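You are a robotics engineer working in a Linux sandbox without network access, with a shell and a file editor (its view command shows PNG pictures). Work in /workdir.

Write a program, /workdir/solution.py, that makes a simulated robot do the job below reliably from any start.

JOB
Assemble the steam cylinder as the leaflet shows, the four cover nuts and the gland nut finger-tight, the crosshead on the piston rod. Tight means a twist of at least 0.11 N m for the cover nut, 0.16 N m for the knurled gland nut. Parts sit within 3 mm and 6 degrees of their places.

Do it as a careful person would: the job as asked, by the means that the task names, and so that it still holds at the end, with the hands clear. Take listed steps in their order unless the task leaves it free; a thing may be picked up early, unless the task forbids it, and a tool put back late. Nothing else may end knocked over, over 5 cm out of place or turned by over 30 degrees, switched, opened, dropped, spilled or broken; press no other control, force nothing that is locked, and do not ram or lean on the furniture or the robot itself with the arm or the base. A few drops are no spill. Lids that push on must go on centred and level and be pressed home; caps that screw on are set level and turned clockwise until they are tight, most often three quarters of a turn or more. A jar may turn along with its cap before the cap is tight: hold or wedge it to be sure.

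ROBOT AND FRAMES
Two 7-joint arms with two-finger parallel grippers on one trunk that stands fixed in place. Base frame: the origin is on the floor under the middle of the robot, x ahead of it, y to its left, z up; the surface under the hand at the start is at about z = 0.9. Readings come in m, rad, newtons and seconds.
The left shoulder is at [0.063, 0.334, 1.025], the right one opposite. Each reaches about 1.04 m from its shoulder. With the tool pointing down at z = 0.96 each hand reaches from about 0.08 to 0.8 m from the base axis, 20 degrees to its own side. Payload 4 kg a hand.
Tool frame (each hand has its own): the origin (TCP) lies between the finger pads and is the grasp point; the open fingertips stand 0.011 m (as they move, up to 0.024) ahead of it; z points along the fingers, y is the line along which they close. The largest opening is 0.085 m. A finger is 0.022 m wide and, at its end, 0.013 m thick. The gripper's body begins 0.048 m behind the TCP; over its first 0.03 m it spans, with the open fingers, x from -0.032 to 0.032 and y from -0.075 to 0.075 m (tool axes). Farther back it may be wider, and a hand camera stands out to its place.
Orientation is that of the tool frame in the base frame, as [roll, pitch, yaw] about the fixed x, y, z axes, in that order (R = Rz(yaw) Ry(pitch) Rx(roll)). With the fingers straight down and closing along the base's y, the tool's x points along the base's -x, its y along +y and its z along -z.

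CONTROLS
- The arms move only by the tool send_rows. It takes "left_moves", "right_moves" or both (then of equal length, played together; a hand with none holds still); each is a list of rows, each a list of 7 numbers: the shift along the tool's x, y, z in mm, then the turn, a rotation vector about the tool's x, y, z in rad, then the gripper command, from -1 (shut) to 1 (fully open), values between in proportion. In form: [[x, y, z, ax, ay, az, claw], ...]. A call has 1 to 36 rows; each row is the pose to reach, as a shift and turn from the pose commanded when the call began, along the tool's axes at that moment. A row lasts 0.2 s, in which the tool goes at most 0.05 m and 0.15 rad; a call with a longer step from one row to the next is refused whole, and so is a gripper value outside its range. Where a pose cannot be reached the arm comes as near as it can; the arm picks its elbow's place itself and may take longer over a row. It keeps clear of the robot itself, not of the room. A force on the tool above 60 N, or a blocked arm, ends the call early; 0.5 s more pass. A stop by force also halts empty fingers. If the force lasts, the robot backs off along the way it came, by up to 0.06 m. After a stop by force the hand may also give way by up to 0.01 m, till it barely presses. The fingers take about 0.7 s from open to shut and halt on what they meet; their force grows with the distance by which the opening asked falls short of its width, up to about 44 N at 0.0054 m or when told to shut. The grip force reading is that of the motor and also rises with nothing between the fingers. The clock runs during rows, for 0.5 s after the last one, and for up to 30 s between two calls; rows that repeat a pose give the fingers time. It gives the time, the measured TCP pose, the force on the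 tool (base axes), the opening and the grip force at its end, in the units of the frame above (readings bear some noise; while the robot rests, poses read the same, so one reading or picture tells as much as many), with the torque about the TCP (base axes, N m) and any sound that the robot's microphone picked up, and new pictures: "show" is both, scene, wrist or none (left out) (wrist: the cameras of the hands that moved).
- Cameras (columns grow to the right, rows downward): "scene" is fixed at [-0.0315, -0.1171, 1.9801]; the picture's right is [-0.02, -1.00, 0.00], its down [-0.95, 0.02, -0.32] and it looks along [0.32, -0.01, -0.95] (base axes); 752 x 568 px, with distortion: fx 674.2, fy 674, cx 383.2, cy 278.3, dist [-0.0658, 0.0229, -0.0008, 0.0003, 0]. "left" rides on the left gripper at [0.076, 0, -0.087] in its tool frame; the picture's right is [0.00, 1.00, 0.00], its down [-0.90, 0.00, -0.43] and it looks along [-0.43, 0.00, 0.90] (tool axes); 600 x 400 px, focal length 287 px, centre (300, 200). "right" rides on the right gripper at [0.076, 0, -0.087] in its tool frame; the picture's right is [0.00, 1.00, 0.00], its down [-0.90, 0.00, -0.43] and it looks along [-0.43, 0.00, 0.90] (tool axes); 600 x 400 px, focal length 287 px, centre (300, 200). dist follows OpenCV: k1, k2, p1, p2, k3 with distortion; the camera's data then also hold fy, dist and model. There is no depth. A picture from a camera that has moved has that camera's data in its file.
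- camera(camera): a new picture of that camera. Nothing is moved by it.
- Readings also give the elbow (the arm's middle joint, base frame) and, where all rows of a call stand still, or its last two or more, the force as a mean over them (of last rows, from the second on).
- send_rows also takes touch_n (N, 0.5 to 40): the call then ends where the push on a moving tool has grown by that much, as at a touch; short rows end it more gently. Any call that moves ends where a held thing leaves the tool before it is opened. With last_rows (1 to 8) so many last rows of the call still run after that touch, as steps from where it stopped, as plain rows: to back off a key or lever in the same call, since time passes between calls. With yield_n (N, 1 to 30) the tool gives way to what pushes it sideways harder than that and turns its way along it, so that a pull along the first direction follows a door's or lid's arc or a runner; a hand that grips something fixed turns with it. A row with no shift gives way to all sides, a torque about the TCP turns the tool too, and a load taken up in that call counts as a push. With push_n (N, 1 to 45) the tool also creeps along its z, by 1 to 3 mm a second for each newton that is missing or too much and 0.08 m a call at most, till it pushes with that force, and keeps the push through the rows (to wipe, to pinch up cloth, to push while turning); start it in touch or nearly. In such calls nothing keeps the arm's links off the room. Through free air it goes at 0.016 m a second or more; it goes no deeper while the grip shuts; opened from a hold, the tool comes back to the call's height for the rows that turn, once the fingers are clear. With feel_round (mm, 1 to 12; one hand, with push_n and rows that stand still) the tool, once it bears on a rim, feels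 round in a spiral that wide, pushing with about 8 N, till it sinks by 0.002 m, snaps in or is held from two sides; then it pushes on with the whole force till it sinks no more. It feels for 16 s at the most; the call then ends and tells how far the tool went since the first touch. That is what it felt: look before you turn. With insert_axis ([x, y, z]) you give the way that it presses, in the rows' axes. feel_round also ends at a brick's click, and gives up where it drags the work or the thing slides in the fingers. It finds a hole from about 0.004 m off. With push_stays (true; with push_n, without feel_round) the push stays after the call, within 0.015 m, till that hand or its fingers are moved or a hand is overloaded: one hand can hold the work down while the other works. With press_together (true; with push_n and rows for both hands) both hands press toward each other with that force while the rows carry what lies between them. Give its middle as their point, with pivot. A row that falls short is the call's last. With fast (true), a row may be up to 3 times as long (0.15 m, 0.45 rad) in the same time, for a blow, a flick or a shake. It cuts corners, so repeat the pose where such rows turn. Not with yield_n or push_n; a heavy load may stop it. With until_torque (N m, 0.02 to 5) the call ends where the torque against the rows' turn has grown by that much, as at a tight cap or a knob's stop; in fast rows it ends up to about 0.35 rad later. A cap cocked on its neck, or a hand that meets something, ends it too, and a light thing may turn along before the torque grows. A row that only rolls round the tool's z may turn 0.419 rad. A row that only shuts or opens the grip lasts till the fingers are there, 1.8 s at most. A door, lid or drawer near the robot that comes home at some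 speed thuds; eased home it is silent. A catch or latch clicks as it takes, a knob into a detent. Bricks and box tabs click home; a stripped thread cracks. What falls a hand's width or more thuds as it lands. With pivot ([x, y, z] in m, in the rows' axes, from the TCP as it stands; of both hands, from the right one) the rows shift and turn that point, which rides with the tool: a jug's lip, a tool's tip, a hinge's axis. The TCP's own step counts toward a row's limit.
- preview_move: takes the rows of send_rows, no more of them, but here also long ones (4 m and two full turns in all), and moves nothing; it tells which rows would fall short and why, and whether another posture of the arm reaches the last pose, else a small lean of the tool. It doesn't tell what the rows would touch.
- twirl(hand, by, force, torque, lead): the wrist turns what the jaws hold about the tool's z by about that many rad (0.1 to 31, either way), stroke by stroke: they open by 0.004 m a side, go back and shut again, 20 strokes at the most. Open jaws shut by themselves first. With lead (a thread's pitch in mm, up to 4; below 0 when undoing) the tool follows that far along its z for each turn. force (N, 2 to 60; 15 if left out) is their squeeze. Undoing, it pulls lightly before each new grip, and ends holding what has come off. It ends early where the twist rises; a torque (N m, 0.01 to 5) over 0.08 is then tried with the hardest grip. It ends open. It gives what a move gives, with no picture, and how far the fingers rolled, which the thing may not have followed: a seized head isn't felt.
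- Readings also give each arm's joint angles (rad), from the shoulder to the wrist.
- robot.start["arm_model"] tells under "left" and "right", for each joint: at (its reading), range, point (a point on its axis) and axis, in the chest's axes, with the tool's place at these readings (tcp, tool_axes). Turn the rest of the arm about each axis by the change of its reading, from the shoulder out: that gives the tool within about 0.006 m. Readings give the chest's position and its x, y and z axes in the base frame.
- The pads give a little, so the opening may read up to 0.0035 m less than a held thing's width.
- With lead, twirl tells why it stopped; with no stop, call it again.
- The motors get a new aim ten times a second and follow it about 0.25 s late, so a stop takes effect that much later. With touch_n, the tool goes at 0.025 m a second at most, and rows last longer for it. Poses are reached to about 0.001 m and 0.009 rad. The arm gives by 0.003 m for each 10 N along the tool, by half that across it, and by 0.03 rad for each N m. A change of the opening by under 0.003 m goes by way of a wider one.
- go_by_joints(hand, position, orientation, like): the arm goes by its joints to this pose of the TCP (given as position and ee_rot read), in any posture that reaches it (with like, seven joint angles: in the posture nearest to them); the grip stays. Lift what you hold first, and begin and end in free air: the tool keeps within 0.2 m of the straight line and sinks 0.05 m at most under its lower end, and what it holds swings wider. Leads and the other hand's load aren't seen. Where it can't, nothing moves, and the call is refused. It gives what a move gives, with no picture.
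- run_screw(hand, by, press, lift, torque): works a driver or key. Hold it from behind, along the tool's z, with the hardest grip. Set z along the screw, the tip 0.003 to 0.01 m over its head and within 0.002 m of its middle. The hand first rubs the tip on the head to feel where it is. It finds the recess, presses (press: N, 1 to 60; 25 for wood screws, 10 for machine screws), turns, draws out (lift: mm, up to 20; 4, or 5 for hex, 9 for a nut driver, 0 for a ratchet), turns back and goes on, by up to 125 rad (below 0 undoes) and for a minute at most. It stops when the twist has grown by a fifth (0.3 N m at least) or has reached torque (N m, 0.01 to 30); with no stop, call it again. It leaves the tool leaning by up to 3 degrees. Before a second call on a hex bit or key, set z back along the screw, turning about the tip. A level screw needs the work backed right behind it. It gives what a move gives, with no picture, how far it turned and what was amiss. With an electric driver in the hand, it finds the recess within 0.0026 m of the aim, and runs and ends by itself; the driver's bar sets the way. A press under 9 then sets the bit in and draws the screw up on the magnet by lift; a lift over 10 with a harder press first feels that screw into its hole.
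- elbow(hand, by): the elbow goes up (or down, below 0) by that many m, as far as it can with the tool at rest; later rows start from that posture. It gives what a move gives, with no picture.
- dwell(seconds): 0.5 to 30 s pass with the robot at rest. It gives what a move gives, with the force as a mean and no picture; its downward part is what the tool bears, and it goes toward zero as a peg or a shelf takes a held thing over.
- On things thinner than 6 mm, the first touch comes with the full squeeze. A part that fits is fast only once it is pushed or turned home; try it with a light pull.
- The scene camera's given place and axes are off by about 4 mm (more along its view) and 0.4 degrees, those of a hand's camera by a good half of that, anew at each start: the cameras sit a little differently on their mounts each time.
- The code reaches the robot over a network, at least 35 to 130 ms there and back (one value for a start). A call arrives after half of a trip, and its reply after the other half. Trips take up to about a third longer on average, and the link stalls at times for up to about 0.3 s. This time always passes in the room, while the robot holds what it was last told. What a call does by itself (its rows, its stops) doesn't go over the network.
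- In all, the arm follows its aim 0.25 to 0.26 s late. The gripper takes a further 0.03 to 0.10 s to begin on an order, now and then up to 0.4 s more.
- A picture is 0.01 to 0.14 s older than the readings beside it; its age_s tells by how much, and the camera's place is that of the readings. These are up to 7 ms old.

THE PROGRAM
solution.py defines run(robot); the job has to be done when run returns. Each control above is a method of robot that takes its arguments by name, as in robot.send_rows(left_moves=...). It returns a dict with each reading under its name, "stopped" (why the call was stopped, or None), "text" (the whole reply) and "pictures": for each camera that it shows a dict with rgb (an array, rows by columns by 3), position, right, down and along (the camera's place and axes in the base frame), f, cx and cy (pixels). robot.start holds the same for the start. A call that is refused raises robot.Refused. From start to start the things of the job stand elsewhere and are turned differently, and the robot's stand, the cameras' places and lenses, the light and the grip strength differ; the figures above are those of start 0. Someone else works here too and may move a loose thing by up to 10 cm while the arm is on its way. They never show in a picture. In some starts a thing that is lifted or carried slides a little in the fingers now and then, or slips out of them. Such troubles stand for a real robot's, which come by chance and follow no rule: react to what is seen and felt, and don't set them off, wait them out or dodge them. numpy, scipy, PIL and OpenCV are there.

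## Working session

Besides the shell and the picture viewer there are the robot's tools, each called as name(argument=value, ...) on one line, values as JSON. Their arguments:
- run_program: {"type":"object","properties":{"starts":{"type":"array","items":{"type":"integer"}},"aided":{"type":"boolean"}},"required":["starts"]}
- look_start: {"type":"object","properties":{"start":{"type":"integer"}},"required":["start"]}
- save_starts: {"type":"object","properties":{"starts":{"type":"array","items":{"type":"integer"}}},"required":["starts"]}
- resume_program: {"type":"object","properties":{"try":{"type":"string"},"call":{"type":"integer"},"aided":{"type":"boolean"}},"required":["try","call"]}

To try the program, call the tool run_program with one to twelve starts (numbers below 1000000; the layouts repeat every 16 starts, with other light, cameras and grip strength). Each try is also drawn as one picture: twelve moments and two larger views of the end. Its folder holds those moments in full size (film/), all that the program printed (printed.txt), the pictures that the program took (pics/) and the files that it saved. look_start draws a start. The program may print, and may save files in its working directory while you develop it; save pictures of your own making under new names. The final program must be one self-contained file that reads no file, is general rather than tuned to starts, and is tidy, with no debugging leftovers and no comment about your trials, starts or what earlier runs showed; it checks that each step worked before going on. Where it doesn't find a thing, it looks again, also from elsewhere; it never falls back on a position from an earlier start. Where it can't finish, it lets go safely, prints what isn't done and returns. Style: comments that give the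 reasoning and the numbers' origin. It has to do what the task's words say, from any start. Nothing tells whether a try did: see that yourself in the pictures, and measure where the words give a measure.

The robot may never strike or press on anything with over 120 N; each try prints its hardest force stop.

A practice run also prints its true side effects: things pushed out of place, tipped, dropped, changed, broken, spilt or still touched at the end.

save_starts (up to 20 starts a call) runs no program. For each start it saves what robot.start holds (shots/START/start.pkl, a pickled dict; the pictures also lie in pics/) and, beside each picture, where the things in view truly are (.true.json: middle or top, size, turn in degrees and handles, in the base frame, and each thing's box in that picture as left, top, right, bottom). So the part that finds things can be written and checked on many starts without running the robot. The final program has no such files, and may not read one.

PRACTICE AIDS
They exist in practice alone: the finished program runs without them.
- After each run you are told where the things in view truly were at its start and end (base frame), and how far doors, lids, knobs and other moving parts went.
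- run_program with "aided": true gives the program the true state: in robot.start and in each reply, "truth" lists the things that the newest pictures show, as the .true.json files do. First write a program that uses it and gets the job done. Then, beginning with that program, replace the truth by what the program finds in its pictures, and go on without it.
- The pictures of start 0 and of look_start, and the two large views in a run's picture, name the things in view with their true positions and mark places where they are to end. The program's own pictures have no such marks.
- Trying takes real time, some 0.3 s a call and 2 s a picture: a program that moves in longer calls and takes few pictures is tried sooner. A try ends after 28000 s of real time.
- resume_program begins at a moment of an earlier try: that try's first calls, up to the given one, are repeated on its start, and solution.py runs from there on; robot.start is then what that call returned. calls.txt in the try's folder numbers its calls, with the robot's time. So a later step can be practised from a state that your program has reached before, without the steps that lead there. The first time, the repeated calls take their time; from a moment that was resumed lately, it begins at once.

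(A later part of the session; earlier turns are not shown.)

run_program(starts=[704,705,706,707,712,713,714,715,716,717,718,719])

```text
start 704: the program ran to its end; ended at 1437 s after 819 calls; force stops 0; side effects: none; picture: runs/057_start704/film.png
truly, at the start (base frame, m): piston with rod middle [0.52, -0.01, 0.972], turned 79.0 degrees; copper gasket middle [0.308, 0.263, 0.915], turned -93.0 degrees; back cover middle [0.509, 0.263, 0.922], turned 39.0 degrees; neck bush middle [0.303, -0.117, 0.912], turned 125.0 degrees; packing ring middle [0.529, 0.057, 0.904], turned 37.0 degrees; packing ring middle [0.423, 0.0, 0.911], turned 14.0 degrees; crosshead middle [0.36, -0.299, 0.927], turned -66.0 degrees; cover nut middle [0.28, 0.039, 0.904], turned 175.0 degrees; cover nut middle [0.287, -0.216, 0.912], turned -142.0 degrees; cover nut middle [0.276, -0.452, 0.904], turned 173.0 degrees; cover nut middle [0.269, 0.114, 0.904], turned 29.0 degrees; knurled gland nut middle [0.335, -0.395, 0.908], turned 69.0 degrees; cylinder leaflet middle [0.502, -0.28, 1.033], turned -90.0 degrees; ink pad middle [0.686, -0.09, 0.908], turned -90.0 degrees; job card middle [0.686, 0.08, 0.9], turned -84.0 degrees; ear defenders middle [0.846, 0.06, 1.318], turned 90.0 degrees
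truly, at the end (base frame, m): copper gasket middle [0.406, 0.079, 1.001], turned -90.0 degrees; back cover middle [0.405, 0.081, 1.02], turned 0.0 degrees; crosshead middle [0.405, 0.08, 1.078], turned -90.0 degrees; cover nut middle [0.441, 0.115, 1.017], turned 59.0 degrees; cover nut middle [0.371, 0.115, 1.017], turned 146.0 degrees; cover nut middle [0.441, 0.045, 1.017], turned -93.0 degrees; knurled gland nut middle [0.405, 0.081, 1.041], turned -157.0 degrees; vice jaw middle [0.211, 0.52, 0.97], slid to 0.0 (shut 0.0, open 0.08); vice screw bar middle [0.136, 0.52, 0.946], turned to 0.0 degrees (shut 0.0, open 200.0); chip brush middle [0.386, -0.66, 0.908], turned 5.0 degrees
truly, parts that move: vice screw bar turns from 0 (shut) to 200 (open) degrees: 0 at the start, 0 to 0 on the way, 0 at the end; vice jaw slides from 0 (shut) to 80 (open) mm: 0 at the start, 0 to 0 on the way, 0 at the end; second fitting bench drawer slides from 0 (shut) to 445 (open) mm: 0 at the start, 0 to 0 on the way, 0 at the end; left fitting bench drawer slides from 0 (shut) to 445 (open) mm: 0 at the start, 0 to 0 on the way, 0 at the end
done: finding the things
done: gasket
done: piston
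done: room round the cylinder
done: back cover
done: cover nut 1
done: cover nut 2
done: cover nut 3
done: cover nut 4
done: neck bush
done: packing ring 1
done: packing ring 2
done: gland nut
trying again: the right arm was stopped on its way: stopped in row 16 (right hand): the held thing left the tool; the commanded pose is now the measured one
done: crosshead

start 705: the program ran to its end; ended at 1366 s after 770 calls; force stops 0; side effects: none; picture: runs/057_start705/film.png
truly, at the start (base frame, m): piston with rod middle [0.539, 0.337, 0.972], turned -7.0 degrees; copper gasket middle [0.261, 0.41, 0.915], turned -90.0 degrees; back cover middle [0.472, 0.562, 0.922], turned -148.0 degrees; neck bush middle [0.372, 0.127, 0.904], turned 166.0 degrees; packing ring middle [0.491, 0.151, 0.904], turned -44.0 degrees; packing ring middle [0.481, 0.203, 0.904], turned 169.0 degrees; crosshead middle [0.222, -0.3, 0.927], turned 2.0 degrees; cover nut middle [0.326, -0.01, 0.904], turned 100.0 degrees; cover nut middle [0.307, 0.045, 0.912], turned -120.0 degrees; cover nut middle [0.242, 0.235, 0.904], turned -115.0 degrees; cover nut middle [0.268, -0.081, 0.912], turned 121.0 degrees; knurled gland nut middle [0.221, -0.201, 0.908], turned 147.0 degrees; cylinder leaflet middle [0.452, -0.13, 1.033], turned -90.0 degrees; rubber stamp middle [0.636, -0.07, 0.939], turned -90.0 degrees; ink pad middle [0.636, 0.06, 0.908], turned -90.0 degrees; pipe wrench middle [0.803, -0.07, 1.241], turned -161.0 degrees
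truly, at the end (base frame, m): copper gasket middle [0.356, 0.231, 1.001], turned -180.0 degrees; back cover middle [0.356, 0.23, 1.02], turned -180.0 degrees; crosshead middle [0.355, 0.23, 1.078], turned 90.0 degrees; cover nut middle [0.321, 0.265, 1.017], turned -95.0 degrees; cover nut middle [0.321, 0.195, 1.017], turned -60.0 degrees; cover nut middle [0.391, 0.265, 1.017], turned 117.0 degrees; cover nut middle [0.391, 0.195, 1.017], turned -34.0 degrees; knurled gland nut middle [0.356, 0.23, 1.041], turned -97.0 degrees; vice jaw middle [0.161, 0.67, 0.97], slid to 0.0 (shut 0.0, open 0.08); vice screw bar middle [0.086, 0.67, 0.946], turned to 0.0 degrees (shut 0.0, open 200.0); chip brush middle [0.336, -0.51, 0.908], turned 5.0 degrees; safety goggles middle [0.286, -0.77, 0.937], turned -80.0 degrees; bench grinder wheels middle [0.536, -0.77, 1.025], turned to 0.0 degrees (shut 0.0, open 180.0)
truly, parts that move: left fitting bench drawer slides from 0 (shut) to 445 (open) mm: 0 at the start, 0 to 0 on the way, 0 at the end; vice jaw slides from 0 (shut) to 80 (open) mm: 0 at the start, 0 to 0 on the way, 0 at the end; bench grinder wheels turns from 0 (shut) to 180 (open) degrees: 0 at the start, 0 to 0 on the way, 0 at the end; second fitting bench drawer slides from 0 (shut) to 445 (open) mm: 0 at the start, 0 to 0 on the way, 0 at the end; vice screw bar turns from 0 (shut) to 200 (open) degrees: 0 at the start, 0 to 0 on the way, 0 at the end
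done: finding the things
done: gasket
done: piston
done: room round the cylinder
done: back cover
done: cover nut 1
done: cover nut 2
done: cover nut 3
done: cover nut 4
done: neck bush
done: packing ring 1
done: packing ring 2
done: gland nut
done: crosshead

start 706: the program ran to its end; ended at 1697 s after 874 calls; force stops 0; side effects: none; picture: runs/057_start706/film.png
truly, at the start (base frame, m): piston with rod middle [0.489, 0.339, 0.972], turned -61.0 degrees; copper gasket middle [0.261, 0.41, 0.915], turned -90.0 degrees; back cover middle [0.472, 0.594, 0.922], turned -6.0 degrees; neck bush middle [0.305, -0.206, 0.904], turned -103.0 degrees; packing ring middle [0.209, 0.218, 0.904], turned 24.0 degrees; packing ring middle [0.321, -0.151, 0.904], turned 133.0 degrees; crosshead middle [0.338, 0.048, 0.926], turned -1.0 degrees; cover nut middle [0.207, 0.138, 0.904], turned 96.0 degrees; cover nut middle [0.264, -0.083, 0.912], turned 154.0 degrees; cover nut middle [0.369, 0.149, 0.909], turned -84.0 degrees; cover nut middle [0.204, -0.274, 0.904], turned 114.0 degrees; knurled gland nut middle [0.251, -0.181, 0.908], turned -94.0 degrees; cylinder leaflet middle [0.456, -0.132, 1.033], turned -91.0 degrees; ink pad middle [0.636, 0.06, 0.908], turned -90.0 degrees; pipe wrench middle [0.803, -0.07, 1.241], turned -161.0 degrees
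truly, at the end (base frame, m): copper gasket middle [0.357, 0.23, 1.001], turned 180.0 degrees; back cover middle [0.357, 0.23, 1.02], turned -90.0 degrees; crosshead middle [0.357, 0.23, 1.078], turned 90.0 degrees; cover nut middle [0.391, 0.265, 1.017], turned -2.0 degrees; cover nut middle [0.321, 0.195, 1.017], turned -119.0 degrees; cover nut middle [0.391, 0.195, 1.017], turned 86.0 degrees; cover nut middle [0.321, 0.265, 1.017], turned 87.0 degrees; knurled gland nut middle [0.357, 0.23, 1.041], turned 104.0 degrees; vice jaw middle [0.161, 0.67, 0.97], slid to 0.0 (shut 0.0, open 0.08); chip brush middle [0.336, -0.51, 0.908], turned 5.0 degrees; safety goggles middle [0.286, -0.77, 0.937], turned -80.0 degrees; bench grinder wheels middle [0.536, -0.77, 1.025], turned to 0.0 degrees (shut 0.0, open 180.0)
truly, parts that move: bench grinder wheels turns from 0 (shut) to 180 (open) degrees: 0 at the start, 0 to 0 on the way, 0 at the end; vice jaw slides from 0 (shut) to 80 (open) mm: 0 at the start, 0 to 0 on the way, 0 at the end; vice screw bar turns from 0 (shut) to 200 (open) degrees: 0 at the start, 0 to 0 on the way, 0 at the end
done: finding the things
done: gasket
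done: piston
trying again: the fingers shut to 0 mm on the cover nut
done: room round the cylinder
done: back cover
done: cover nut 1
done: cover nut 2
done: cover nut 3
looking over the whole bench for a cover nut
done: cover nut 4
done: neck bush
done: packing ring 1
done: packing ring 2
done: gland nut
trying again: the left arm was stopped on its way: stopped in row 24 (left hand): the held thing left the tool; the commanded pose is now the measured one
looking over the whole bench for a crosshead
done: crosshead

start 707: the program ran to its end; ended at 2684 s after 1203 calls; force stops 0; side effects: none; picture: runs/057_start707/film.png
truly, at the start (base frame, m): piston with rod middle [0.654, 0.279, 0.972], turned 107.0 degrees; copper gasket middle [0.411, 0.36, 0.915], turned -90.0 degrees; back cover middle [0.52, 0.538, 0.922], turned 75.0 degrees; neck bush middle [0.39, 0.126, 0.904], turned 162.0 degrees; packing ring middle [0.386, 0.213, 0.904], turned -58.0 degrees; packing ring middle [0.39, 0.01, 0.912], turned -38.0 degrees; crosshead middle [0.36, -0.236, 0.927], turned -153.0 degrees; cover nut middle [0.403, -0.079, 0.912], turned -176.0 degrees; cover nut middle [0.599, 0.073, 0.904], turned -40.0 degrees; cover nut middle [0.476, -0.125, 0.904], turned 2.0 degrees; cover nut middle [0.501, 0.07, 0.904], turned -126.0 degrees; knurled gland nut middle [0.424, -0.198, 0.908], turned -90.0 degrees; cylinder leaflet middle [0.602, -0.18, 1.033], turned -90.0 degrees; second fitting bench drawer middle [0.518, -0.123, 0.777], slid to 0.0 (shut 0.0, open 0.445)
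truly, at the end (base frame, m): piston with rod middle [0.506, 0.18, 0.995], turned 69.0 degrees; copper gasket middle [0.506, 0.18, 1.001], turned -90.0 degrees; back cover middle [0.506, 0.181, 1.02], turned 0.0 degrees; neck bush middle [0.39, 0.126, 0.904], turned 162.0 degrees; packing ring middle [0.386, 0.213, 0.904], turned -58.0 degrees; packing ring middle [0.39, 0.01, 0.912], turned -38.0 degrees; crosshead middle [0.36, -0.236, 0.927], turned -153.0 degrees; cover nut middle [0.471, 0.215, 1.017], turned 148.0 degrees; cover nut middle [0.541, 0.145, 1.017], turned 159.0 degrees; cover nut middle [0.471, 0.145, 1.017], turned -119.0 degrees; knurled gland nut middle [0.424, -0.198, 0.908], turned -90.0 degrees; vice jaw middle [0.311, 0.62, 0.97], slid to 0.0 (shut 0.0, open 0.08); vice screw bar middle [0.236, 0.62, 0.946], turned to 0.0 degrees (shut 0.0, open 200.0); chip brush middle [0.486, -0.56, 0.908], turned 5.0 degrees; safety goggles middle [0.436, -0.82, 0.937], turned -80.0 degrees
truly, parts that move: second fitting bench drawer slides from 0 (shut) to 445 (open) mm: 0 at the start, 0 to 0 on the way, 0 at the end; vice jaw slides from 0 (shut) to 80 (open) mm: 0 at the start, 0 to 0 on the way, 0 at the end; left fitting bench drawer slides from 0 (shut) to 445 (open) mm: 0 at the start, 0 to 0 on the way, 0 at the end; vice screw bar turns from 0 (shut) to 200 (open) degrees: 0 at the start, 0 to 0 on the way, 0 at the end
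trying again: the right camera's views of the bench do not agree
done: finding the things
done: gasket
done: piston
done: room round the cylinder
done: back cover
trying again: the cover nut is not where it was
done: cover nut 1
done: cover nut 2
done: cover nut 3
trying again: the cover nut has not taken to its thread
trying again: the cover nut has slipped out of the fingers
trying again: the cover nut has slipped out of the fingers
trying again: the cover nut has slipped out of the fingers
trying again: the cover nut is not where it was
looking over the whole bench for a cover nut
looking over the whole bench for a cover nut
looking over the whole bench for a cover nut
looking over the whole bench for a cover nut
looking over the whole bench for a cover nut
looking over the whole bench for a cover nut
looking over the whole bench for a cover nut
looking over the whole bench for a cover nut
looking over the whole bench for a cover nut
giving up: no cover nut is to be seen. Not done: cover nut 4, neck bush, packing ring 1, packing ring 2, gland nut, crosshead

start 712: the program ran to its end; ended at 1604 s after 865 calls; force stops 0; side effects: none; picture: runs/057_start712/film.png
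truly, at the start (base frame, m): piston with rod middle [0.489, 0.08, 0.972], turned 110.0 degrees; copper gasket middle [0.261, 0.26, 0.915], turned -90.0 degrees; back cover middle [0.425, 0.355, 0.922], turned -155.0 degrees; neck bush middle [0.388, 0.186, 0.904], turned 100.0 degrees; packing ring middle [0.249, -0.311, 0.904], turned -151.0 degrees; packing ring middle [0.325, -0.398, 0.904], turned 87.0 degrees; crosshead middle [0.242, -0.226, 0.935], turned -137.0 degrees; cover nut middle [0.194, 0.056, 0.904], turned 19.0 degrees; cover nut middle [0.187, 0.146, 0.904], turned -158.0 degrees; cover nut middle [0.237, 0.05, 0.904], turned -168.0 degrees; cover nut middle [0.275, -0.382, 0.904], turned -178.0 degrees; knurled gland nut middle [0.216, -0.412, 0.908], turned -80.0 degrees; cylinder leaflet middle [0.452, -0.28, 1.033], turned -90.0 degrees; ink pad middle [0.636, -0.09, 0.908], turned -90.0 degrees; rubber stamp middle [0.636, -0.22, 0.939], turned -90.0 degrees; second fitting bench drawer middle [0.367, -0.223, 0.777], slid to 0.0 (shut 0.0, open 0.445)
truly, at the end (base frame, m): copper gasket middle [0.356, 0.08, 1.001], turned -90.0 degrees; back cover middle [0.357, 0.081, 1.02], turned 180.0 degrees; crosshead middle [0.356, 0.08, 1.078], turned -90.0 degrees; cover nut middle [0.321, 0.045, 1.017], turned -122.0 degrees; cover nut middle [0.321, 0.115, 1.017], turned -33.0 degrees; cover nut middle [0.391, 0.115, 1.017], turned 116.0 degrees; cover nut middle [0.391, 0.045, 1.017], turned 22.0 degrees; knurled gland nut middle [0.357, 0.081, 1.041], turned 52.0 degrees; vice jaw middle [0.161, 0.52, 0.97], slid to 0.0 (shut 0.0, open 0.08); vice screw bar middle [0.086, 0.52, 0.946], turned to 0.0 degrees (shut 0.0, open 200.0);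 chip brush middle [0.336, -0.66, 0.908], turned 5.0 degrees; cylinder leaflet middle [0.452, -0.28, 1.033], turned -90.0 degrees
truly, parts that move: second fitting bench drawer slides from 0 (shut) to 445 (open) mm: 0 at the start, 0 to 0 on the way, 0 at the end; vice jaw slides from 0 (shut) to 80 (open) mm: 0 at the start, 0 to 0 on the way, 0 at the end; vice screw bar turns from 0 (shut) to 200 (open) degrees: 0 at the start, 0 to 0 on the way, 0 at the end; left fitting bench drawer slides from 0 (shut) to 445 (open) mm: 0 at the start, 0 to 0 on the way, 0 at the end
done: finding the things
done: gasket
done: piston
done: room round the cylinder
done: back cover
done: cover nut 1
done: cover nut 2
done: cover nut 3
done: cover nut 4
done: neck bush
trying again: the right arm was stopped on its way: stopped in row 11 (right hand): the held thing left the tool; the commanded pose is now the measured one
trying again: the fingers shut to 0 mm on the packing ring
done: packing ring 1
done: packing ring 2
done: gland nut
done: crosshead

start 713: the program ran to its end; ended at 1452 s after 832 calls; force stops 0; side effects: none; picture: runs/057_start713/film.png
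truly, at the start (base frame, m): piston with rod middle [0.502, 0.422, 0.972], turned -122.0 degrees; copper gasket middle [0.356, 0.407, 0.915], turned -89.0 degrees; back cover middle [0.585, 0.571, 0.922], turned 110.0 degrees; neck bush middle [0.345, 0.206, 0.904], turned -48.0 degrees; packing ring middle [0.412, 0.074, 0.912], turned 50.0 degrees; packing ring middle [0.58, 0.18, 0.904], turned 5.0 degrees; crosshead middle [0.338, 0.146, 0.927], turned 162.0 degrees; cover nut middle [0.447, 0.302, 0.914], turned -157.0 degrees; cover nut middle [0.421, -0.004, 0.908], turned 42.0 degrees; cover nut middle [0.475, 0.117, 0.904], turned 64.0 degrees; cover nut middle [0.422, -0.079, 0.904], turned 174.0 degrees; knurled gland nut middle [0.338, -0.188, 0.908], turned -73.0 degrees; cylinder leaflet middle [0.552, -0.13, 1.033], turned -90.0 degrees; vice jaw middle [0.261, 0.67, 0.97], slid to 0.0 (shut 0.0, open 0.08); vice screw bar middle [0.186, 0.67, 0.946], turned to 0.0 degrees (shut 0.0, open 200.0); ink pad middle [0.736, 0.06, 0.908], turned -90.0 degrees
truly, at the end (base frame, m): copper gasket middle [0.456, 0.23, 1.001], turned 180.0 degrees; back cover middle [0.457, 0.23, 1.02], turned 90.0 degrees; crosshead middle [0.456, 0.23, 1.078], turned -90.0 degrees; cover nut middle [0.421, 0.195, 1.017], turned 179.0 degrees; cover nut middle [0.421, 0.265, 1.017], turned -158.0 degrees; cover nut middle [0.491, 0.265, 1.017], turned 116.0 degrees; cover nut middle [0.491, 0.195, 1.017], turned 146.0 degrees; knurled gland nut middle [0.457, 0.23, 1.041], turned 139.0 degrees; vice jaw middle [0.261, 0.67, 0.97], slid to 0.0 (shut 0.0, open 0.08); vice screw bar middle [0.186, 0.67, 0.946], turned to 0.0 degrees (shut 0.0, open 200.0); safety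 goggles middle [0.386, -0.77, 0.937], turned -80.0 degrees; chip brush middle [0.436, -0.51, 0.908], turned 5.0 degrees
truly, parts that move: vice jaw slides from 0 (shut) to 80 (open) mm: 0 at the start, 0 to 0 on the way, 0 at the end; vice screw bar turns from 0 (shut) to 200 (open) degrees: 0 at the start, 0 to 0 on the way, 0 at the end; left fitting bench drawer slides from 0 (shut) to 445 (open) mm: 0 at the start, 0 to 0 on the way, 0 at the end; second fitting bench drawer slides from 0 (shut) to 445 (open) mm: 0 at the start, 0 to 0 on the way, 0 at the end
done: finding the things
done: gasket
trying again: the left arm was stopped on its way: stopped in row 3 (left hand): the held thing left the tool; the commanded pose is now the measured one
done: piston
done: room round the cylinder
done: back cover
trying again: the cover nut is not where it was
done: cover nut 1
done: cover nut 2
done: cover nut 3
trying again: the left arm was stopped on its way: stopped in row 20 (left hand): the held thing left the tool; the commanded pose is now the measured one
done: cover nut 4
done: neck bush
done: packing ring 1
done: packing ring 2
done: gland nut
done: crosshead

start 714: the program ran to its end; ended at 1592 s after 889 calls; force stops 0; side effects: none; picture: runs/057_start714/film.png
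truly, at the start (base frame, m): piston with rod middle [0.595, 0.356, 0.972], turned 112.0 degrees; copper gasket middle [0.361, 0.41, 0.915], turned -90.0 degrees; back cover middle [0.544, 0.537, 0.922], turned 16.0 degrees; neck bush middle [0.602, 0.247, 0.904], turned -168.0 degrees; packing ring middle [0.411, -0.166, 0.904], turned 70.0 degrees; packing ring middle [0.381, -0.248, 0.904], turned -72.0 degrees; crosshead middle [0.384, -0.094, 0.935], turned -90.0 degrees; cover nut middle [0.555, 0.229, 0.904], turned 61.0 degrees; cover nut middle [0.388, 0.109, 0.909], turned -68.0 degrees; cover nut middle [0.309, -0.285, 0.904], turned -85.0 degrees; cover nut middle [0.461, 0.119, 0.904], turned 7.0 degrees; knurled gland nut middle [0.317, -0.184, 0.908], turned -89.0 degrees; cylinder leaflet middle [0.552, -0.13, 1.033], turned -90.0 degrees; second fitting bench drawer middle [0.468, -0.073, 0.777], slid to 0.0 (shut 0.0, open 0.445)
truly, at the end (base frame, m): copper gasket middle [0.457, 0.23, 1.001], turned -180.0 degrees; back cover middle [0.456, 0.23, 1.02], turned 0.0 degrees; crosshead middle [0.456, 0.229, 1.078], turned 90.0 degrees; cover nut middle [0.421, 0.265, 1.017], turned -36.0 degrees; cover nut middle [0.491, 0.265, 1.017], turned 118.0 degrees; cover nut middle [0.491, 0.195, 1.017], turned -35.0 degrees; cover nut middle [0.421, 0.195, 1.017], turned -3.0 degrees; knurled gland nut middle [0.456, 0.23, 1.041], turned 61.0 degrees; safety goggles middle [0.386, -0.77, 0.937], turned -80.0 degrees; chip brush middle [0.436, -0.51, 0.908], turned 5.0 degrees
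truly, parts that move: second fitting bench drawer slides from 0 (shut) to 445 (open) mm: 0 at the start, 0 to 0 on the way, 0 at the end; vice jaw slides from 0 (shut) to 80 (open) mm: 0 at the start, 0 to 0 on the way, 0 at the end; vice screw bar turns from 0 (shut) to 200 (open) degrees: 0 at the start, 0 to 0 on the way, 0 at the end
done: finding the things
done: gasket
done: piston
done: room round the cylinder
done: back cover
done: cover nut 1
done: cover nut 2
done: cover nut 3
done: cover nut 4
done: neck bush
done: packing ring 1
done: packing ring 2
done: gland nut
trying again: the left arm was stopped on its way: stopped in row 11 (left hand): the held thing left the tool; the commanded pose is now the measured one
trying again: the crosshead is not where it was
trying again: the hand met something on its way to the crosshead
done: crosshead

start 715: the program ran to its end; ended at 1747 s after 922 calls; force stops 0; side effects: none; picture: runs/057_start715/film.png
truly, at the start (base frame, m): piston with rod middle [0.537, 0.268, 0.972], turned 158.0 degrees; copper gasket middle [0.257, 0.41, 0.915], turned -88.0 degrees; back cover middle [0.414, 0.459, 0.922], turned -166.0 degrees; neck bush middle [0.388, 0.159, 0.914], turned -105.0 degrees; packing ring middle [0.247, 0.284, 0.904], turned 134.0 degrees; packing ring middle [0.464, 0.291, 0.904], turned -169.0 degrees; crosshead middle [0.251, -0.179, 0.927], turned -82.0 degrees; cover nut middle [0.434, 0.111, 0.904], turned -131.0 degrees; cover nut middle [0.229, -0.13, 0.909], turned -9.0 degrees; cover nut middle [0.445, 0.167, 0.904], turned -101.0 degrees; cover nut middle [0.223, 0.151, 0.904], turned 53.0 degrees; knurled gland nut middle [0.232, -0.299, 0.908],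 turned -150.0 degrees; cylinder leaflet middle [0.452, -0.13, 1.033], turned -90.0 degrees; rubber stamp middle [0.636, -0.07, 0.939], turned -90.0 degrees; steel parts dish middle [0.676, 0.4, 0.921], turned -90.0 degrees; ink pad middle [0.636, 0.06, 0.908], turned -90.0 degrees
truly, at the end (base frame, m): copper gasket middle [0.356, 0.23, 1.001], turned 179.0 degrees; back cover middle [0.356, 0.23, 1.02], turned 180.0 degrees; crosshead middle [0.356, 0.23, 1.078], turned -90.0 degrees; cover nut middle [0.321, 0.265, 1.017], turned 130.0 degrees; cover nut middle [0.391, 0.195, 1.017], turned 146.0 degrees; cover nut middle [0.391, 0.265, 1.017], turned 58.0 degrees; cover nut middle [0.321, 0.195, 1.017], turned 180.0 degrees; knurled gland nut middle [0.356, 0.23, 1.041], turned 27.0 degrees; vice jaw middle [0.161, 0.67, 0.97], slid to 0.0 (shut 0.0, open 0.08); vice screw bar middle [0.086, 0.67, 0.946], turned to 0.0 degrees (shut 0.0, open 200.0); chip brush middle [0.336, -0.51, 0.908], turned 5.0 degrees; safety goggles middle [0.286, -0.77, 0.937], turned -80.0 degrees
truly, parts that move: vice jaw slides from 0 (shut) to 80 (open) mm: 0 at the start, 0 to 0 on the way, 0 at the end; bench grinder wheels turns from 0 (shut) to 180 (open) degrees: 0 at the start, 0 to 0 on the way, 0 at the end; vice screw bar turns from 0 (shut) to 200 (open) degrees: 0 at the start, 0 to 0 on the way, 0 at the end
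done: finding the things
done: gasket
done: piston
trying again: the left arm was stopped on its way: stopped in row 7 (left hand): the held thing left the tool; the commanded pose is now the measured one
done: room round the cylinder
trying again: the back cover has slipped out of the fingers
done: back cover
done: cover nut 1
trying again: the cover nut is not where it was
done: cover nut 2
done: cover nut 3
trying again: the cover nut has slipped out of the fingers
done: cover nut 4
done: neck bush
done: packing ring 1
done: packing ring 2
done: gland nut
done: crosshead

start 716: the program ran to its end; ended at 1333 s after 781 calls; force stops 0; side effects: none; picture: runs/057_start716/film.png
truly, at the start (base frame, m): piston with rod middle [0.608, 0.169, 0.972], turned 16.0 degrees; copper gasket middle [0.361, 0.36, 0.915], turned -90.0 degrees; back cover middle [0.551, 0.463, 0.922], turned 144.0 degrees; neck bush middle [0.402, -0.243, 0.904], turned 4.0 degrees; packing ring middle [0.308, 0.188, 0.904], turned -95.0 degrees; packing ring middle [0.392, 0.085, 0.904], turned -106.0 degrees; crosshead middle [0.413, -0.311, 0.927], turned -110.0 degrees; cover nut middle [0.339, -0.343, 0.904], turned 50.0 degrees; cover nut middle [0.518, 0.141, 0.914], turned -173.0 degrees; cover nut middle [0.333, 0.136, 0.904], turned 122.0 degrees; cover nut middle [0.62, 0.102, 0.904], turned 84.0 degrees; knurled gland nut middle [0.33, -0.24, 0.908], turned 39.0 degrees; cylinder leaflet middle [0.552, -0.18, 1.033], turned -90.0 degrees
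truly, at the end (base frame, m): back cover middle [0.457, 0.179, 1.02], turned 90.0 degrees; crosshead middle [0.457, 0.179, 1.078], turned -90.0 degrees; cover nut middle [0.491, 0.145, 1.017], turned -154.0 degrees; cover nut middle [0.491, 0.215, 1.017], turned -3.0 degrees; cover nut middle [0.421, 0.215, 1.017], turned -35.0 degrees; knurled gland nut middle [0.457, 0.179, 1.041], turned 178.0 degrees; vice jaw middle [0.261, 0.62, 0.97], slid to 0.0 (shut 0.0, open 0.08); vice screw bar middle [0.186, 0.62, 0.946], turned to 0.0 degrees (shut 0.0, open 200.0); chip brush middle [0.436, -0.56, 0.908], turned 5.0 degrees; safety goggles middle [0.386, -0.82, 0.937], turned -80.0 degrees
truly, parts that move: vice jaw slides from 0 (shut) to 80 (open) mm: 0 at the start, 0 to 0 on the way, 0 at the end; second fitting bench drawer slides from 0 (shut) to 445 (open) mm: 0 at the start, 0 to 0 on the way, 0 at the end; left fitting bench drawer slides from 0 (shut) to 445 (open) mm: 0 at the start, 0 to 0 on the way, 0 at the end; vice screw bar turns from 0 (shut) to 200 (open) degrees: 0 at the start, 0 to 0 on the way, 0 at the end
done: finding the things
done: gasket
done: piston
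done: room round the cylinder
done: back cover
done: cover nut 1
done: cover nut 2
done: cover nut 3
done: cover nut 4
done: neck bush
done: packing ring 1
done: packing ring 2
done: gland nut
done: crosshead

start 717: the program ran to its end; ended at 1638 s after 892 calls; force stops 0; side effects: none; picture: runs/057_start717/film.png
truly, at the start (base frame, m): piston with rod middle [0.544, 0.007, 0.972], turned 99.0 degrees; copper gasket middle [0.311, 0.21, 0.915], turned -90.0 degrees; back cover middle [0.52, 0.341, 0.922], turned -129.0 degrees; neck bush middle [0.525, 0.103, 0.904], turned 15.0 degrees; packing ring middle [0.294, 0.079, 0.904], turned 85.0 degrees; packing ring middle [0.267, -0.033, 0.904], turned -32.0 degrees; crosshead middle [0.312, -0.447, 0.927], turned 14.0 degrees; cover nut middle [0.468, -0.051, 0.909], turned -70.0 degrees; cover nut middle [0.441, 0.097, 0.914], turned -92.0 degrees; cover nut middle [0.309, -0.236, 0.912], turned 14.0 degrees; cover nut middle [0.313, -0.323, 0.912], turned 91.0 degrees; knurled gland nut middle [0.318, -0.378, 0.908], turned 6.0 degrees; cylinder leaflet middle [0.502, -0.33, 1.033], turned -90.0 degrees; job card middle [0.686, 0.03, 0.9], turned -84.0 degrees; second fitting bench drawer middle [0.417, -0.273, 0.777], slid to 0.0 (shut 0.0, open 0.445)
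truly, at the end (base frame, m): copper gasket middle [0.406, 0.03, 1.001], turned -90.0 degrees; back cover middle [0.407, 0.03, 1.02], turned -180.0 degrees; crosshead middle [0.406, 0.03, 1.078], turned 90.0 degrees; cover nut middle [0.441, 0.065, 1.017], turned 59.0 degrees; cover nut middle [0.371, -0.005, 1.017], turned 0.0 degrees; cover nut middle [0.371, 0.065, 1.017], turned -154.0 degrees; cover nut middle [0.441, -0.005, 1.017], turned 145.0 degrees; knurled gland nut middle [0.407, 0.03, 1.041], turned -23.0 degrees; vice jaw middle [0.211, 0.47, 0.97], slid to 0.0 (shut 0.0, open 0.08); vice screw bar middle [0.136, 0.47, 0.946], turned to 0.0 degrees (shut 0.0, open 200.0); chip brush middle [0.386, -0.71, 0.908], turned 5.0 degrees; cylinder leaflet middle [0.502, -0.33, 1.033], turned -90.0 degrees
truly, parts that move: second fitting bench drawer slides from 0 (shut) to 445 (open) mm: 0 at the start, 0 to 0 on the way, 0 at the end; vice jaw slides from 0 (shut) to 80 (open) mm: 0 at the start, 0 to 0 on the way, 0 at the end; vice screw bar turns from 0 (shut) to 200 (open) degrees: 0 at the start, 0 to 0 on the way, 0 at the end
done: finding the things
done: gasket
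done: piston
done: room round the cylinder
done: back cover
done: cover nut 1
done: cover nut 2
done: cover nut 3
done: cover nut 4
trying again: the neck bush sticks 29 mm above its place
done: neck bush
done: packing ring 1
done: packing ring 2
done: gland nut
done: crosshead

start 718: the program ran to its end; ended at 1248 s after 752 calls; force stops 0; side effects: none; picture: runs/057_start718/film.png
truly, at the start (base frame, m): piston with rod middle [0.581, 0.305, 0.972], turned 60.0 degrees; copper gasket middle [0.361, 0.36, 0.915], turned -90.0 degrees; back cover middle [0.54, 0.499, 0.922], turned -167.0 degrees; neck bush middle [0.345, -0.111, 0.912], turned 2.0 degrees; packing ring middle [0.405, -0.059, 0.912], turned -72.0 degrees; packing ring middle [0.399, 0.089, 0.904], turned 4.0 degrees; crosshead middle [0.598, 0.088, 0.927], turned -86.0 degrees; cover nut middle [0.312, 0.24, 0.904], turned 74.0 degrees; cover nut middle [0.359, 0.161, 0.904], turned 2.0 degrees; cover nut middle [0.342, 0.107, 0.904], turned 139.0 degrees; cover nut middle [0.362, -0.042, 0.912], turned -52.0 degrees; knurled gland nut middle [0.367, -0.259, 0.908], turned -2.0 degrees; cylinder leaflet middle [0.543, -0.173, 1.033], turned -90.0 degrees; second fitting bench drawer middle [0.468, -0.123, 0.777], slid to 0.0 (shut 0.0, open 0.445)
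truly, at the end (base frame, m): copper gasket middle [0.456, 0.18, 1.001], turned -90.0 degrees; back cover middle [0.456, 0.18, 1.02], turned -180.0 degrees; crosshead middle [0.456, 0.18, 1.078], turned -90.0 degrees; cover nut middle [0.421, 0.215, 1.017], turned -35.0 degrees; cover nut middle [0.421, 0.145, 1.017], turned 0.0 degrees; cover nut middle [0.491, 0.215, 1.017], turned -2.0 degrees; cover nut middle [0.491, 0.145, 1.017], turned -95.0 degrees; knurled gland nut middle [0.456, 0.18, 1.041], turned 120.0 degrees; vice jaw middle [0.261, 0.62, 0.97], slid to 0.0 (shut 0.0, open 0.08); vice screw bar middle [0.186, 0.62, 0.946], turned to 0.0 degrees (shut 0.0, open 200.0); chip brush middle [0.436, -0.56, 0.908], turned 5.0 degrees; safety goggles middle [0.386, -0.82, 0.937], turned -80.0 degrees
truly, parts that move: second fitting bench drawer slides from 0 (shut) to 445 (open) mm: 0 at the start, 0 to 0 on the way, 0 at the end; vice jaw slides from 0 (shut) to 80 (open) mm: 0 at the start, 0 to 0 on the way, 0 at the end; left fitting bench drawer slides from 0 (shut) to 445 (open) mm: 0 at the start, 0 to 0 on the way, 0 at the end; vice screw bar turns from 0 (shut) to 200 (open) degrees: 0 at the start, 0 to 0 on the way, 0 at the end
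done: finding the things
done: gasket
done: piston
done: room round the cylinder
done: back cover
done: cover nut 1
done: cover nut 2
done: cover nut 3
done: cover nut 4
done: neck bush
done: packing ring 1
done: packing ring 2
done: gland nut
done: crosshead

start 719: the program ran to its end; ended at 1536 s after 853 calls; force stops 0; side effects: none; picture: runs/057_start719/film.png
truly, at the start (base frame, m): piston with rod middle [0.381, 0.333, 0.972], turned 175.0 degrees; copper gasket middle [0.361, 0.21, 0.915], turned -90.0 degrees; back cover middle [0.529, 0.262, 0.922], turned -135.0 degrees; neck bush middle [0.484, -0.073, 0.904], turned -145.0 degrees; packing ring middle [0.346, 0.052, 0.904], turned -38.0 degrees; packing ring middle [0.608, -0.067, 0.904], turned -101.0 degrees; crosshead middle [0.379, -0.364, 0.913], turned 11.0 degrees; cover nut middle [0.621, 0.065, 0.904], turned 134.0 degrees; cover nut middle [0.393, -0.415, 0.904], turned -37.0 degrees; cover nut middle [0.299, -0.032, 0.904], turned -176.0 degrees; cover nut middle [0.339, -0.03, 0.904], turned -55.0 degrees; knurled gland nut middle [0.315, -0.46, 0.908], turned 149.0 degrees; cylinder leaflet middle [0.552, -0.33, 1.033], turned -90.0 degrees; vice jaw middle [0.261, 0.47, 0.97], slid to 0.0 (shut 0.0, open 0.08); second fitting bench drawer middle [0.467, -0.273, 0.777], slid to 0.0 (shut 0.0, open 0.445); left fitting bench drawer middle [0.468, 0.281, 0.777], slid to 0.0 (shut 0.0, open 0.445)
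truly, at the end (base frame, m): back cover middle [0.456, 0.031, 1.02], turned 180.0 degrees; crosshead middle [0.456, 0.031, 1.078], turned -90.0 degrees; cover nut middle [0.421, 0.065, 1.017], turned 26.0 degrees; cover nut middle [0.491, -0.005, 1.017], turned 25.0 degrees; cover nut middle [0.421, -0.005, 1.017], turned -120.0 degrees; cover nut middle [0.491, 0.065, 1.017], turned 178.0 degrees; knurled gland nut middle [0.456, 0.031, 1.041], turned -118.0 degrees; vice jaw middle [0.261, 0.47, 0.97], slid to 0.0 (shut 0.0, open 0.08); chip brush middle [0.436, -0.71, 0.908], turned 5.0 degrees
truly, parts that move: vice jaw slides from 0 (shut) to 80 (open) mm: 0 at the start, 0 to 0 on the way, 0 at the end; second fitting bench drawer slides from 0 (shut) to 445 (open) mm: 0 at the start, 0 to 0 on the way, 0 at the end; left fitting bench drawer slides from 0 (shut) to 445 (open) mm: 0 at the start, 0 to 0 on the way, 0 at the end; vice screw bar turns from 0 (shut) to 200 (open) degrees: 0 at the start, 0 to 0 on the way, 0 at the end
done: finding the things
done: gasket
done: piston
done: room round the cylinder
done: back cover
done: cover nut 1
done: cover nut 2
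done: cover nut 3
done: cover nut 4
done: neck bush
done: packing ring 1
done: packing ring 2
done: gland nut
trying again: the hand met something on its way to the crosshead
done: crosshead
```

```bash
cd /workdir && R=runs/057_start707 && wc -l $R/calls.txt && sed -n '1,3p' $R/calls.txt | cut -c1-250 && ls $R/pics/*.png | wc -l && ls $R/pics/*.png | xargs -n1 basename | sort -n | awk '{printf "%d:%s ", NR-3, $0}' | sed 's/.png//g; s/_left/L/g; s/_right/R/g' | cut -c1-1700; echo; cat dev/t_pics.py
```

```text
1203 runs/057_start707/calls.txt
1 1.0 s send_rows
2 2.8 s send_rows
3 3.8 s send_rows
273
-2:000L -1:000R 0:000_scene 1:007L 2:009R 3:012L 4:014R 5:020L 6:022L 7:025L 8:027L 9:030L 10:032L 11:035L 12:037L 13:045R 14:047R 15:050R 16:053R 17:055R 18:062R 19:064R 20:066R 21:069R 22:072R 23:084L 24:090R 25:092L 26:095R 27:101L 28:103L 29:107L 30:109L 31:111L 32:115L 33:118L 34:120L 35:127R 36:130R 37:132R 38:134R 39:136R 40:140L 41:142L 42:146L 43:150L 44:161L 45:163L 46:169L 47:171L 48:173L 49:177L 50:182L 51:196L 52:198L 53:201L 54:203L 55:214L 56:216L 57:220L 58:228L 59:230L 60:234L 61:238L 62:253L 63:255L 64:257L 65:259L 66:262L 67:266L 68:268L 69:270L 70:273L 71:275L 72:279L 73:283L 74:384L 75:386L 76:390L 77:394L 78:495L 79:497L 80:501L 81:504L 82:608L 83:610L 84:621L 85:623L 86:625L 87:629L 88:632L 89:726L 90:728L 91:731L 92:733L 93:736L 94:738L 95:742L 96:747L 97:749L 98:751L 99:753L 100:757L 101:759L 102:768L 103:770L 104:772L 105:775L 106:778L 107:780L 108:788L 109:790L 110:792L 111:794L 112:796L 113:798L 114:802L 115:804L 116:807L 117:809L 118:812L 119:814L 120:816L 121:818L 122:820L 123:822L 124:824L 125:826L 126:833R 127:835R 128:837R 129:840R 130:842R 131:846L 132:850L 133:852L 134:854L 135:859L 136:862L 137:864L 138:866L 139:868L 140:870L 141:872L 142:874L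 143:883R 144:885R 145:887R 146:889R 147:891R 148:901L 149:903L 150:905L 151:908L 152:911L 153:913L 154:915L 155:917L 156:919L 157:921L 158:923L 159:925L 160:932R 161:934R 162:936R 163:938R 164:940R 165:960L 166:963L 167:965L 168:967L 169:970L 170:972L 171:974L 172:976L 173:979L 174:981L 175:984L 176:986L 177:994R 178:996R 179:998R 180:1000R 181:1003R 182:1007L 183:1012L 184:1014L 185:1016L 186:1031L 187:1034L 188:1036L 189:1038L 190:1041L 191:1043L 192:1045L 193:1047L 194:1049L 195:1052L 196:1054L

import sys,os,cv2,numpy as np
# usage: t_pics.py run pic1,pic2,.. [x0 y0 x1 y1 scale cols]
run=sys.argv[1]; L=sorted([f for f in os.listdir(f'runs/{run}/pics') if f.endswith('.png') and not f.startswith('000')],key=lambda f:int(f.split('_')[0]))
a=[float(x) for x in sys.argv[3:]] or [0,0,600,400,1,2]
x0,y0,x1,y1=map(int,a[:4]); sc=a[4]; cols=int(a[5])
ims=[]
for k in sys.argv[2].split(','):
    f=L[int(k)-1]; im=cv2.imread(f'runs/{run}/pics/{f}')[y0:y1,x0:x1]; im=cv2.resize(im,None,fx=sc,fy=sc,interpolation=cv2.INTER_CUBIC if sc>1 else cv2.INTER_AREA)
    cv2.putText(im,f'{k} {f}',(2,14),0,0.5,(0,0,255),1); ims.append(im)
while len(ims)%cols: ims.append(ims[0]*0)
cv2.imwrite('v/m.png',np.vstack([np.hstack(ims[i:i+cols]) for i in range(0,len(ims),cols)])); print(len(L))
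```

```bash
cd /workdir && python3 dev/t_pics.py 057_start707 82,83,85,86,87,88,89,90,91,92,93,94,95,96,97,98 0 0 600 400 0.75 4; sed -n '600,800p' runs/057_start707/calls.txt | awk '{printf "%s:%s%s ", $1,$2,($4=="send_rows"?"":"("$4")")}'
```

```text
270
600:1053.5 601:1054.6 602:1056.7 603:1057.7 604:1059.8 605:1060.8 606:1062.9 607:1063.9 608:1066.0 609:1067.4 610:1069.5 611:1070.5 612:1072.6 613:1074.5 614:1076.8 615:1077.8 616:1080.0 617:1081.4 618:1083.7 619:1084.7 620:1086.8 621:1088.2 622:1090.5 623:1091.5 624:1093.8 625:1095.2 626:1097.3 627:1098.5 628:1100.6 629:1102.1 630:1104.2 631:1105.4 632:1107.5 633:1109.0 634:1111.1 635:1112.1 636:1114.2 637:1115.6 638:1117.8 639:1118.8 640:1120.9 641:1122.4 642:1124.5 643:1125.6 644:1127.7 645:1128.7 646:1130.8 647:1131.8 648:1133.9 649:1135.4 650:1137.5 651:1138.5 652:1140.6 653:1142.0 654:1144.1 655:1145.1 656:1147.2 657:1148.6 658:1151.0 659:1152.0 660:1154.1 661:1155.5 662:1157.6 663:1158.6 664:1160.8 665:1161.8 666:1164.0 667:1165.0 668:1166.4 669:1168.2 670:1173.7 671:1175.1 672:1175.9 673:1176.0(camera) 674:1179.5 675:1179.6(camera) 676:1183.4 677:1183.5(camera) 678:1187.3 679:1187.4(camera) 680:1203.0 681:1204.1(elbow) 682:1204.2(camera) 683:1207.4 684:1207.5(camera) 685:1208.5 686:1210.7 687:1211.8 688:1211.9(camera) 689:1213.8 690:1214.8 691:1220.6 692:1225.4 693:1225.5(camera) 694:1229.0 695:1229.1(camera) 696:1232.8 697:1232.9(camera) 698:1236.6 699:1236.7(camera) 700:1252.4 701:1253.7(elbow) 702:1253.8(camera) 703:1256.9 704:1257.0(camera) 705:1258.0 706:1260.2 707:1261.2 708:1263.0 709:1264.2 710:1270.0 711:1274.8 712:1276.6(elbow) 713:1276.7(camera) 714:1280.2 715:1280.3(camera) 716:1284.0 717:1284.1(camera) 718:1287.8 719:1289.0(elbow) 720:1289.1(camera) 721:1322.5 722:1322.6(camera) 723:1325.7 724:1325.7(camera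) 725:1326.6 726:1328.6 727:1329.6 728:1331.4 729:1332.4 730:1337.9 731:1339.7 732:1339.8(camera) 733:1342.9 734:1343.0(camera) 735:1346.7 736:1346.8(camera) 737:1350.6 738:1350.7(camera) 739:1369.9 740:1370.0(camera) 741:1373.1 742:1373.2(camera) 743:1374.8 744:1380.6 745:1385.8 746:1385.9(camera) 747:1389.4 748:1389.5(camera) 749:1393.2 750:1393.3(camera) 751:1397.0 752:1397.1(camera) 753:1415.3 754:1418.6 755:1418.6(camera) 756:1421.2 757:1421.3(camera) 758:1423.8 759:1423.9(camera) 760:1426.7 761:1426.8(camera) 762:1430.1 763:1430.2(camera) 764:1433.5 765:1433.6(camera) 766:1435.5 767:1435.6(camera) 768:1438.4 769:1438.5(camera) 770:1442.6 771:1444.5(elbow) 772:1446.8(go_by_joints) 773:1452.4 774:1457.9 775:1459.5 776:1459.6(camera) 777:1461.7 778:1461.8(camera) 779:1463.9 780:1464.0(camera) 781:1469.0 782:1469.0(camera) 783:1472.5 784:1472.7(camera) 785:1505.7 786:1508.0(go_by_joints) 787:1510.5 788:1510.5(camera) 789:1516.0 790:1517.6(elbow) 791:1521.0 792:1521.1(camera) 793:1524.8 794:1524.9(camera) 795:1528.8 796:1528.9(camera) 797:1539.0 798:1541.2(elbow) 799:1543.2 800:1544.5(elbow) 
```

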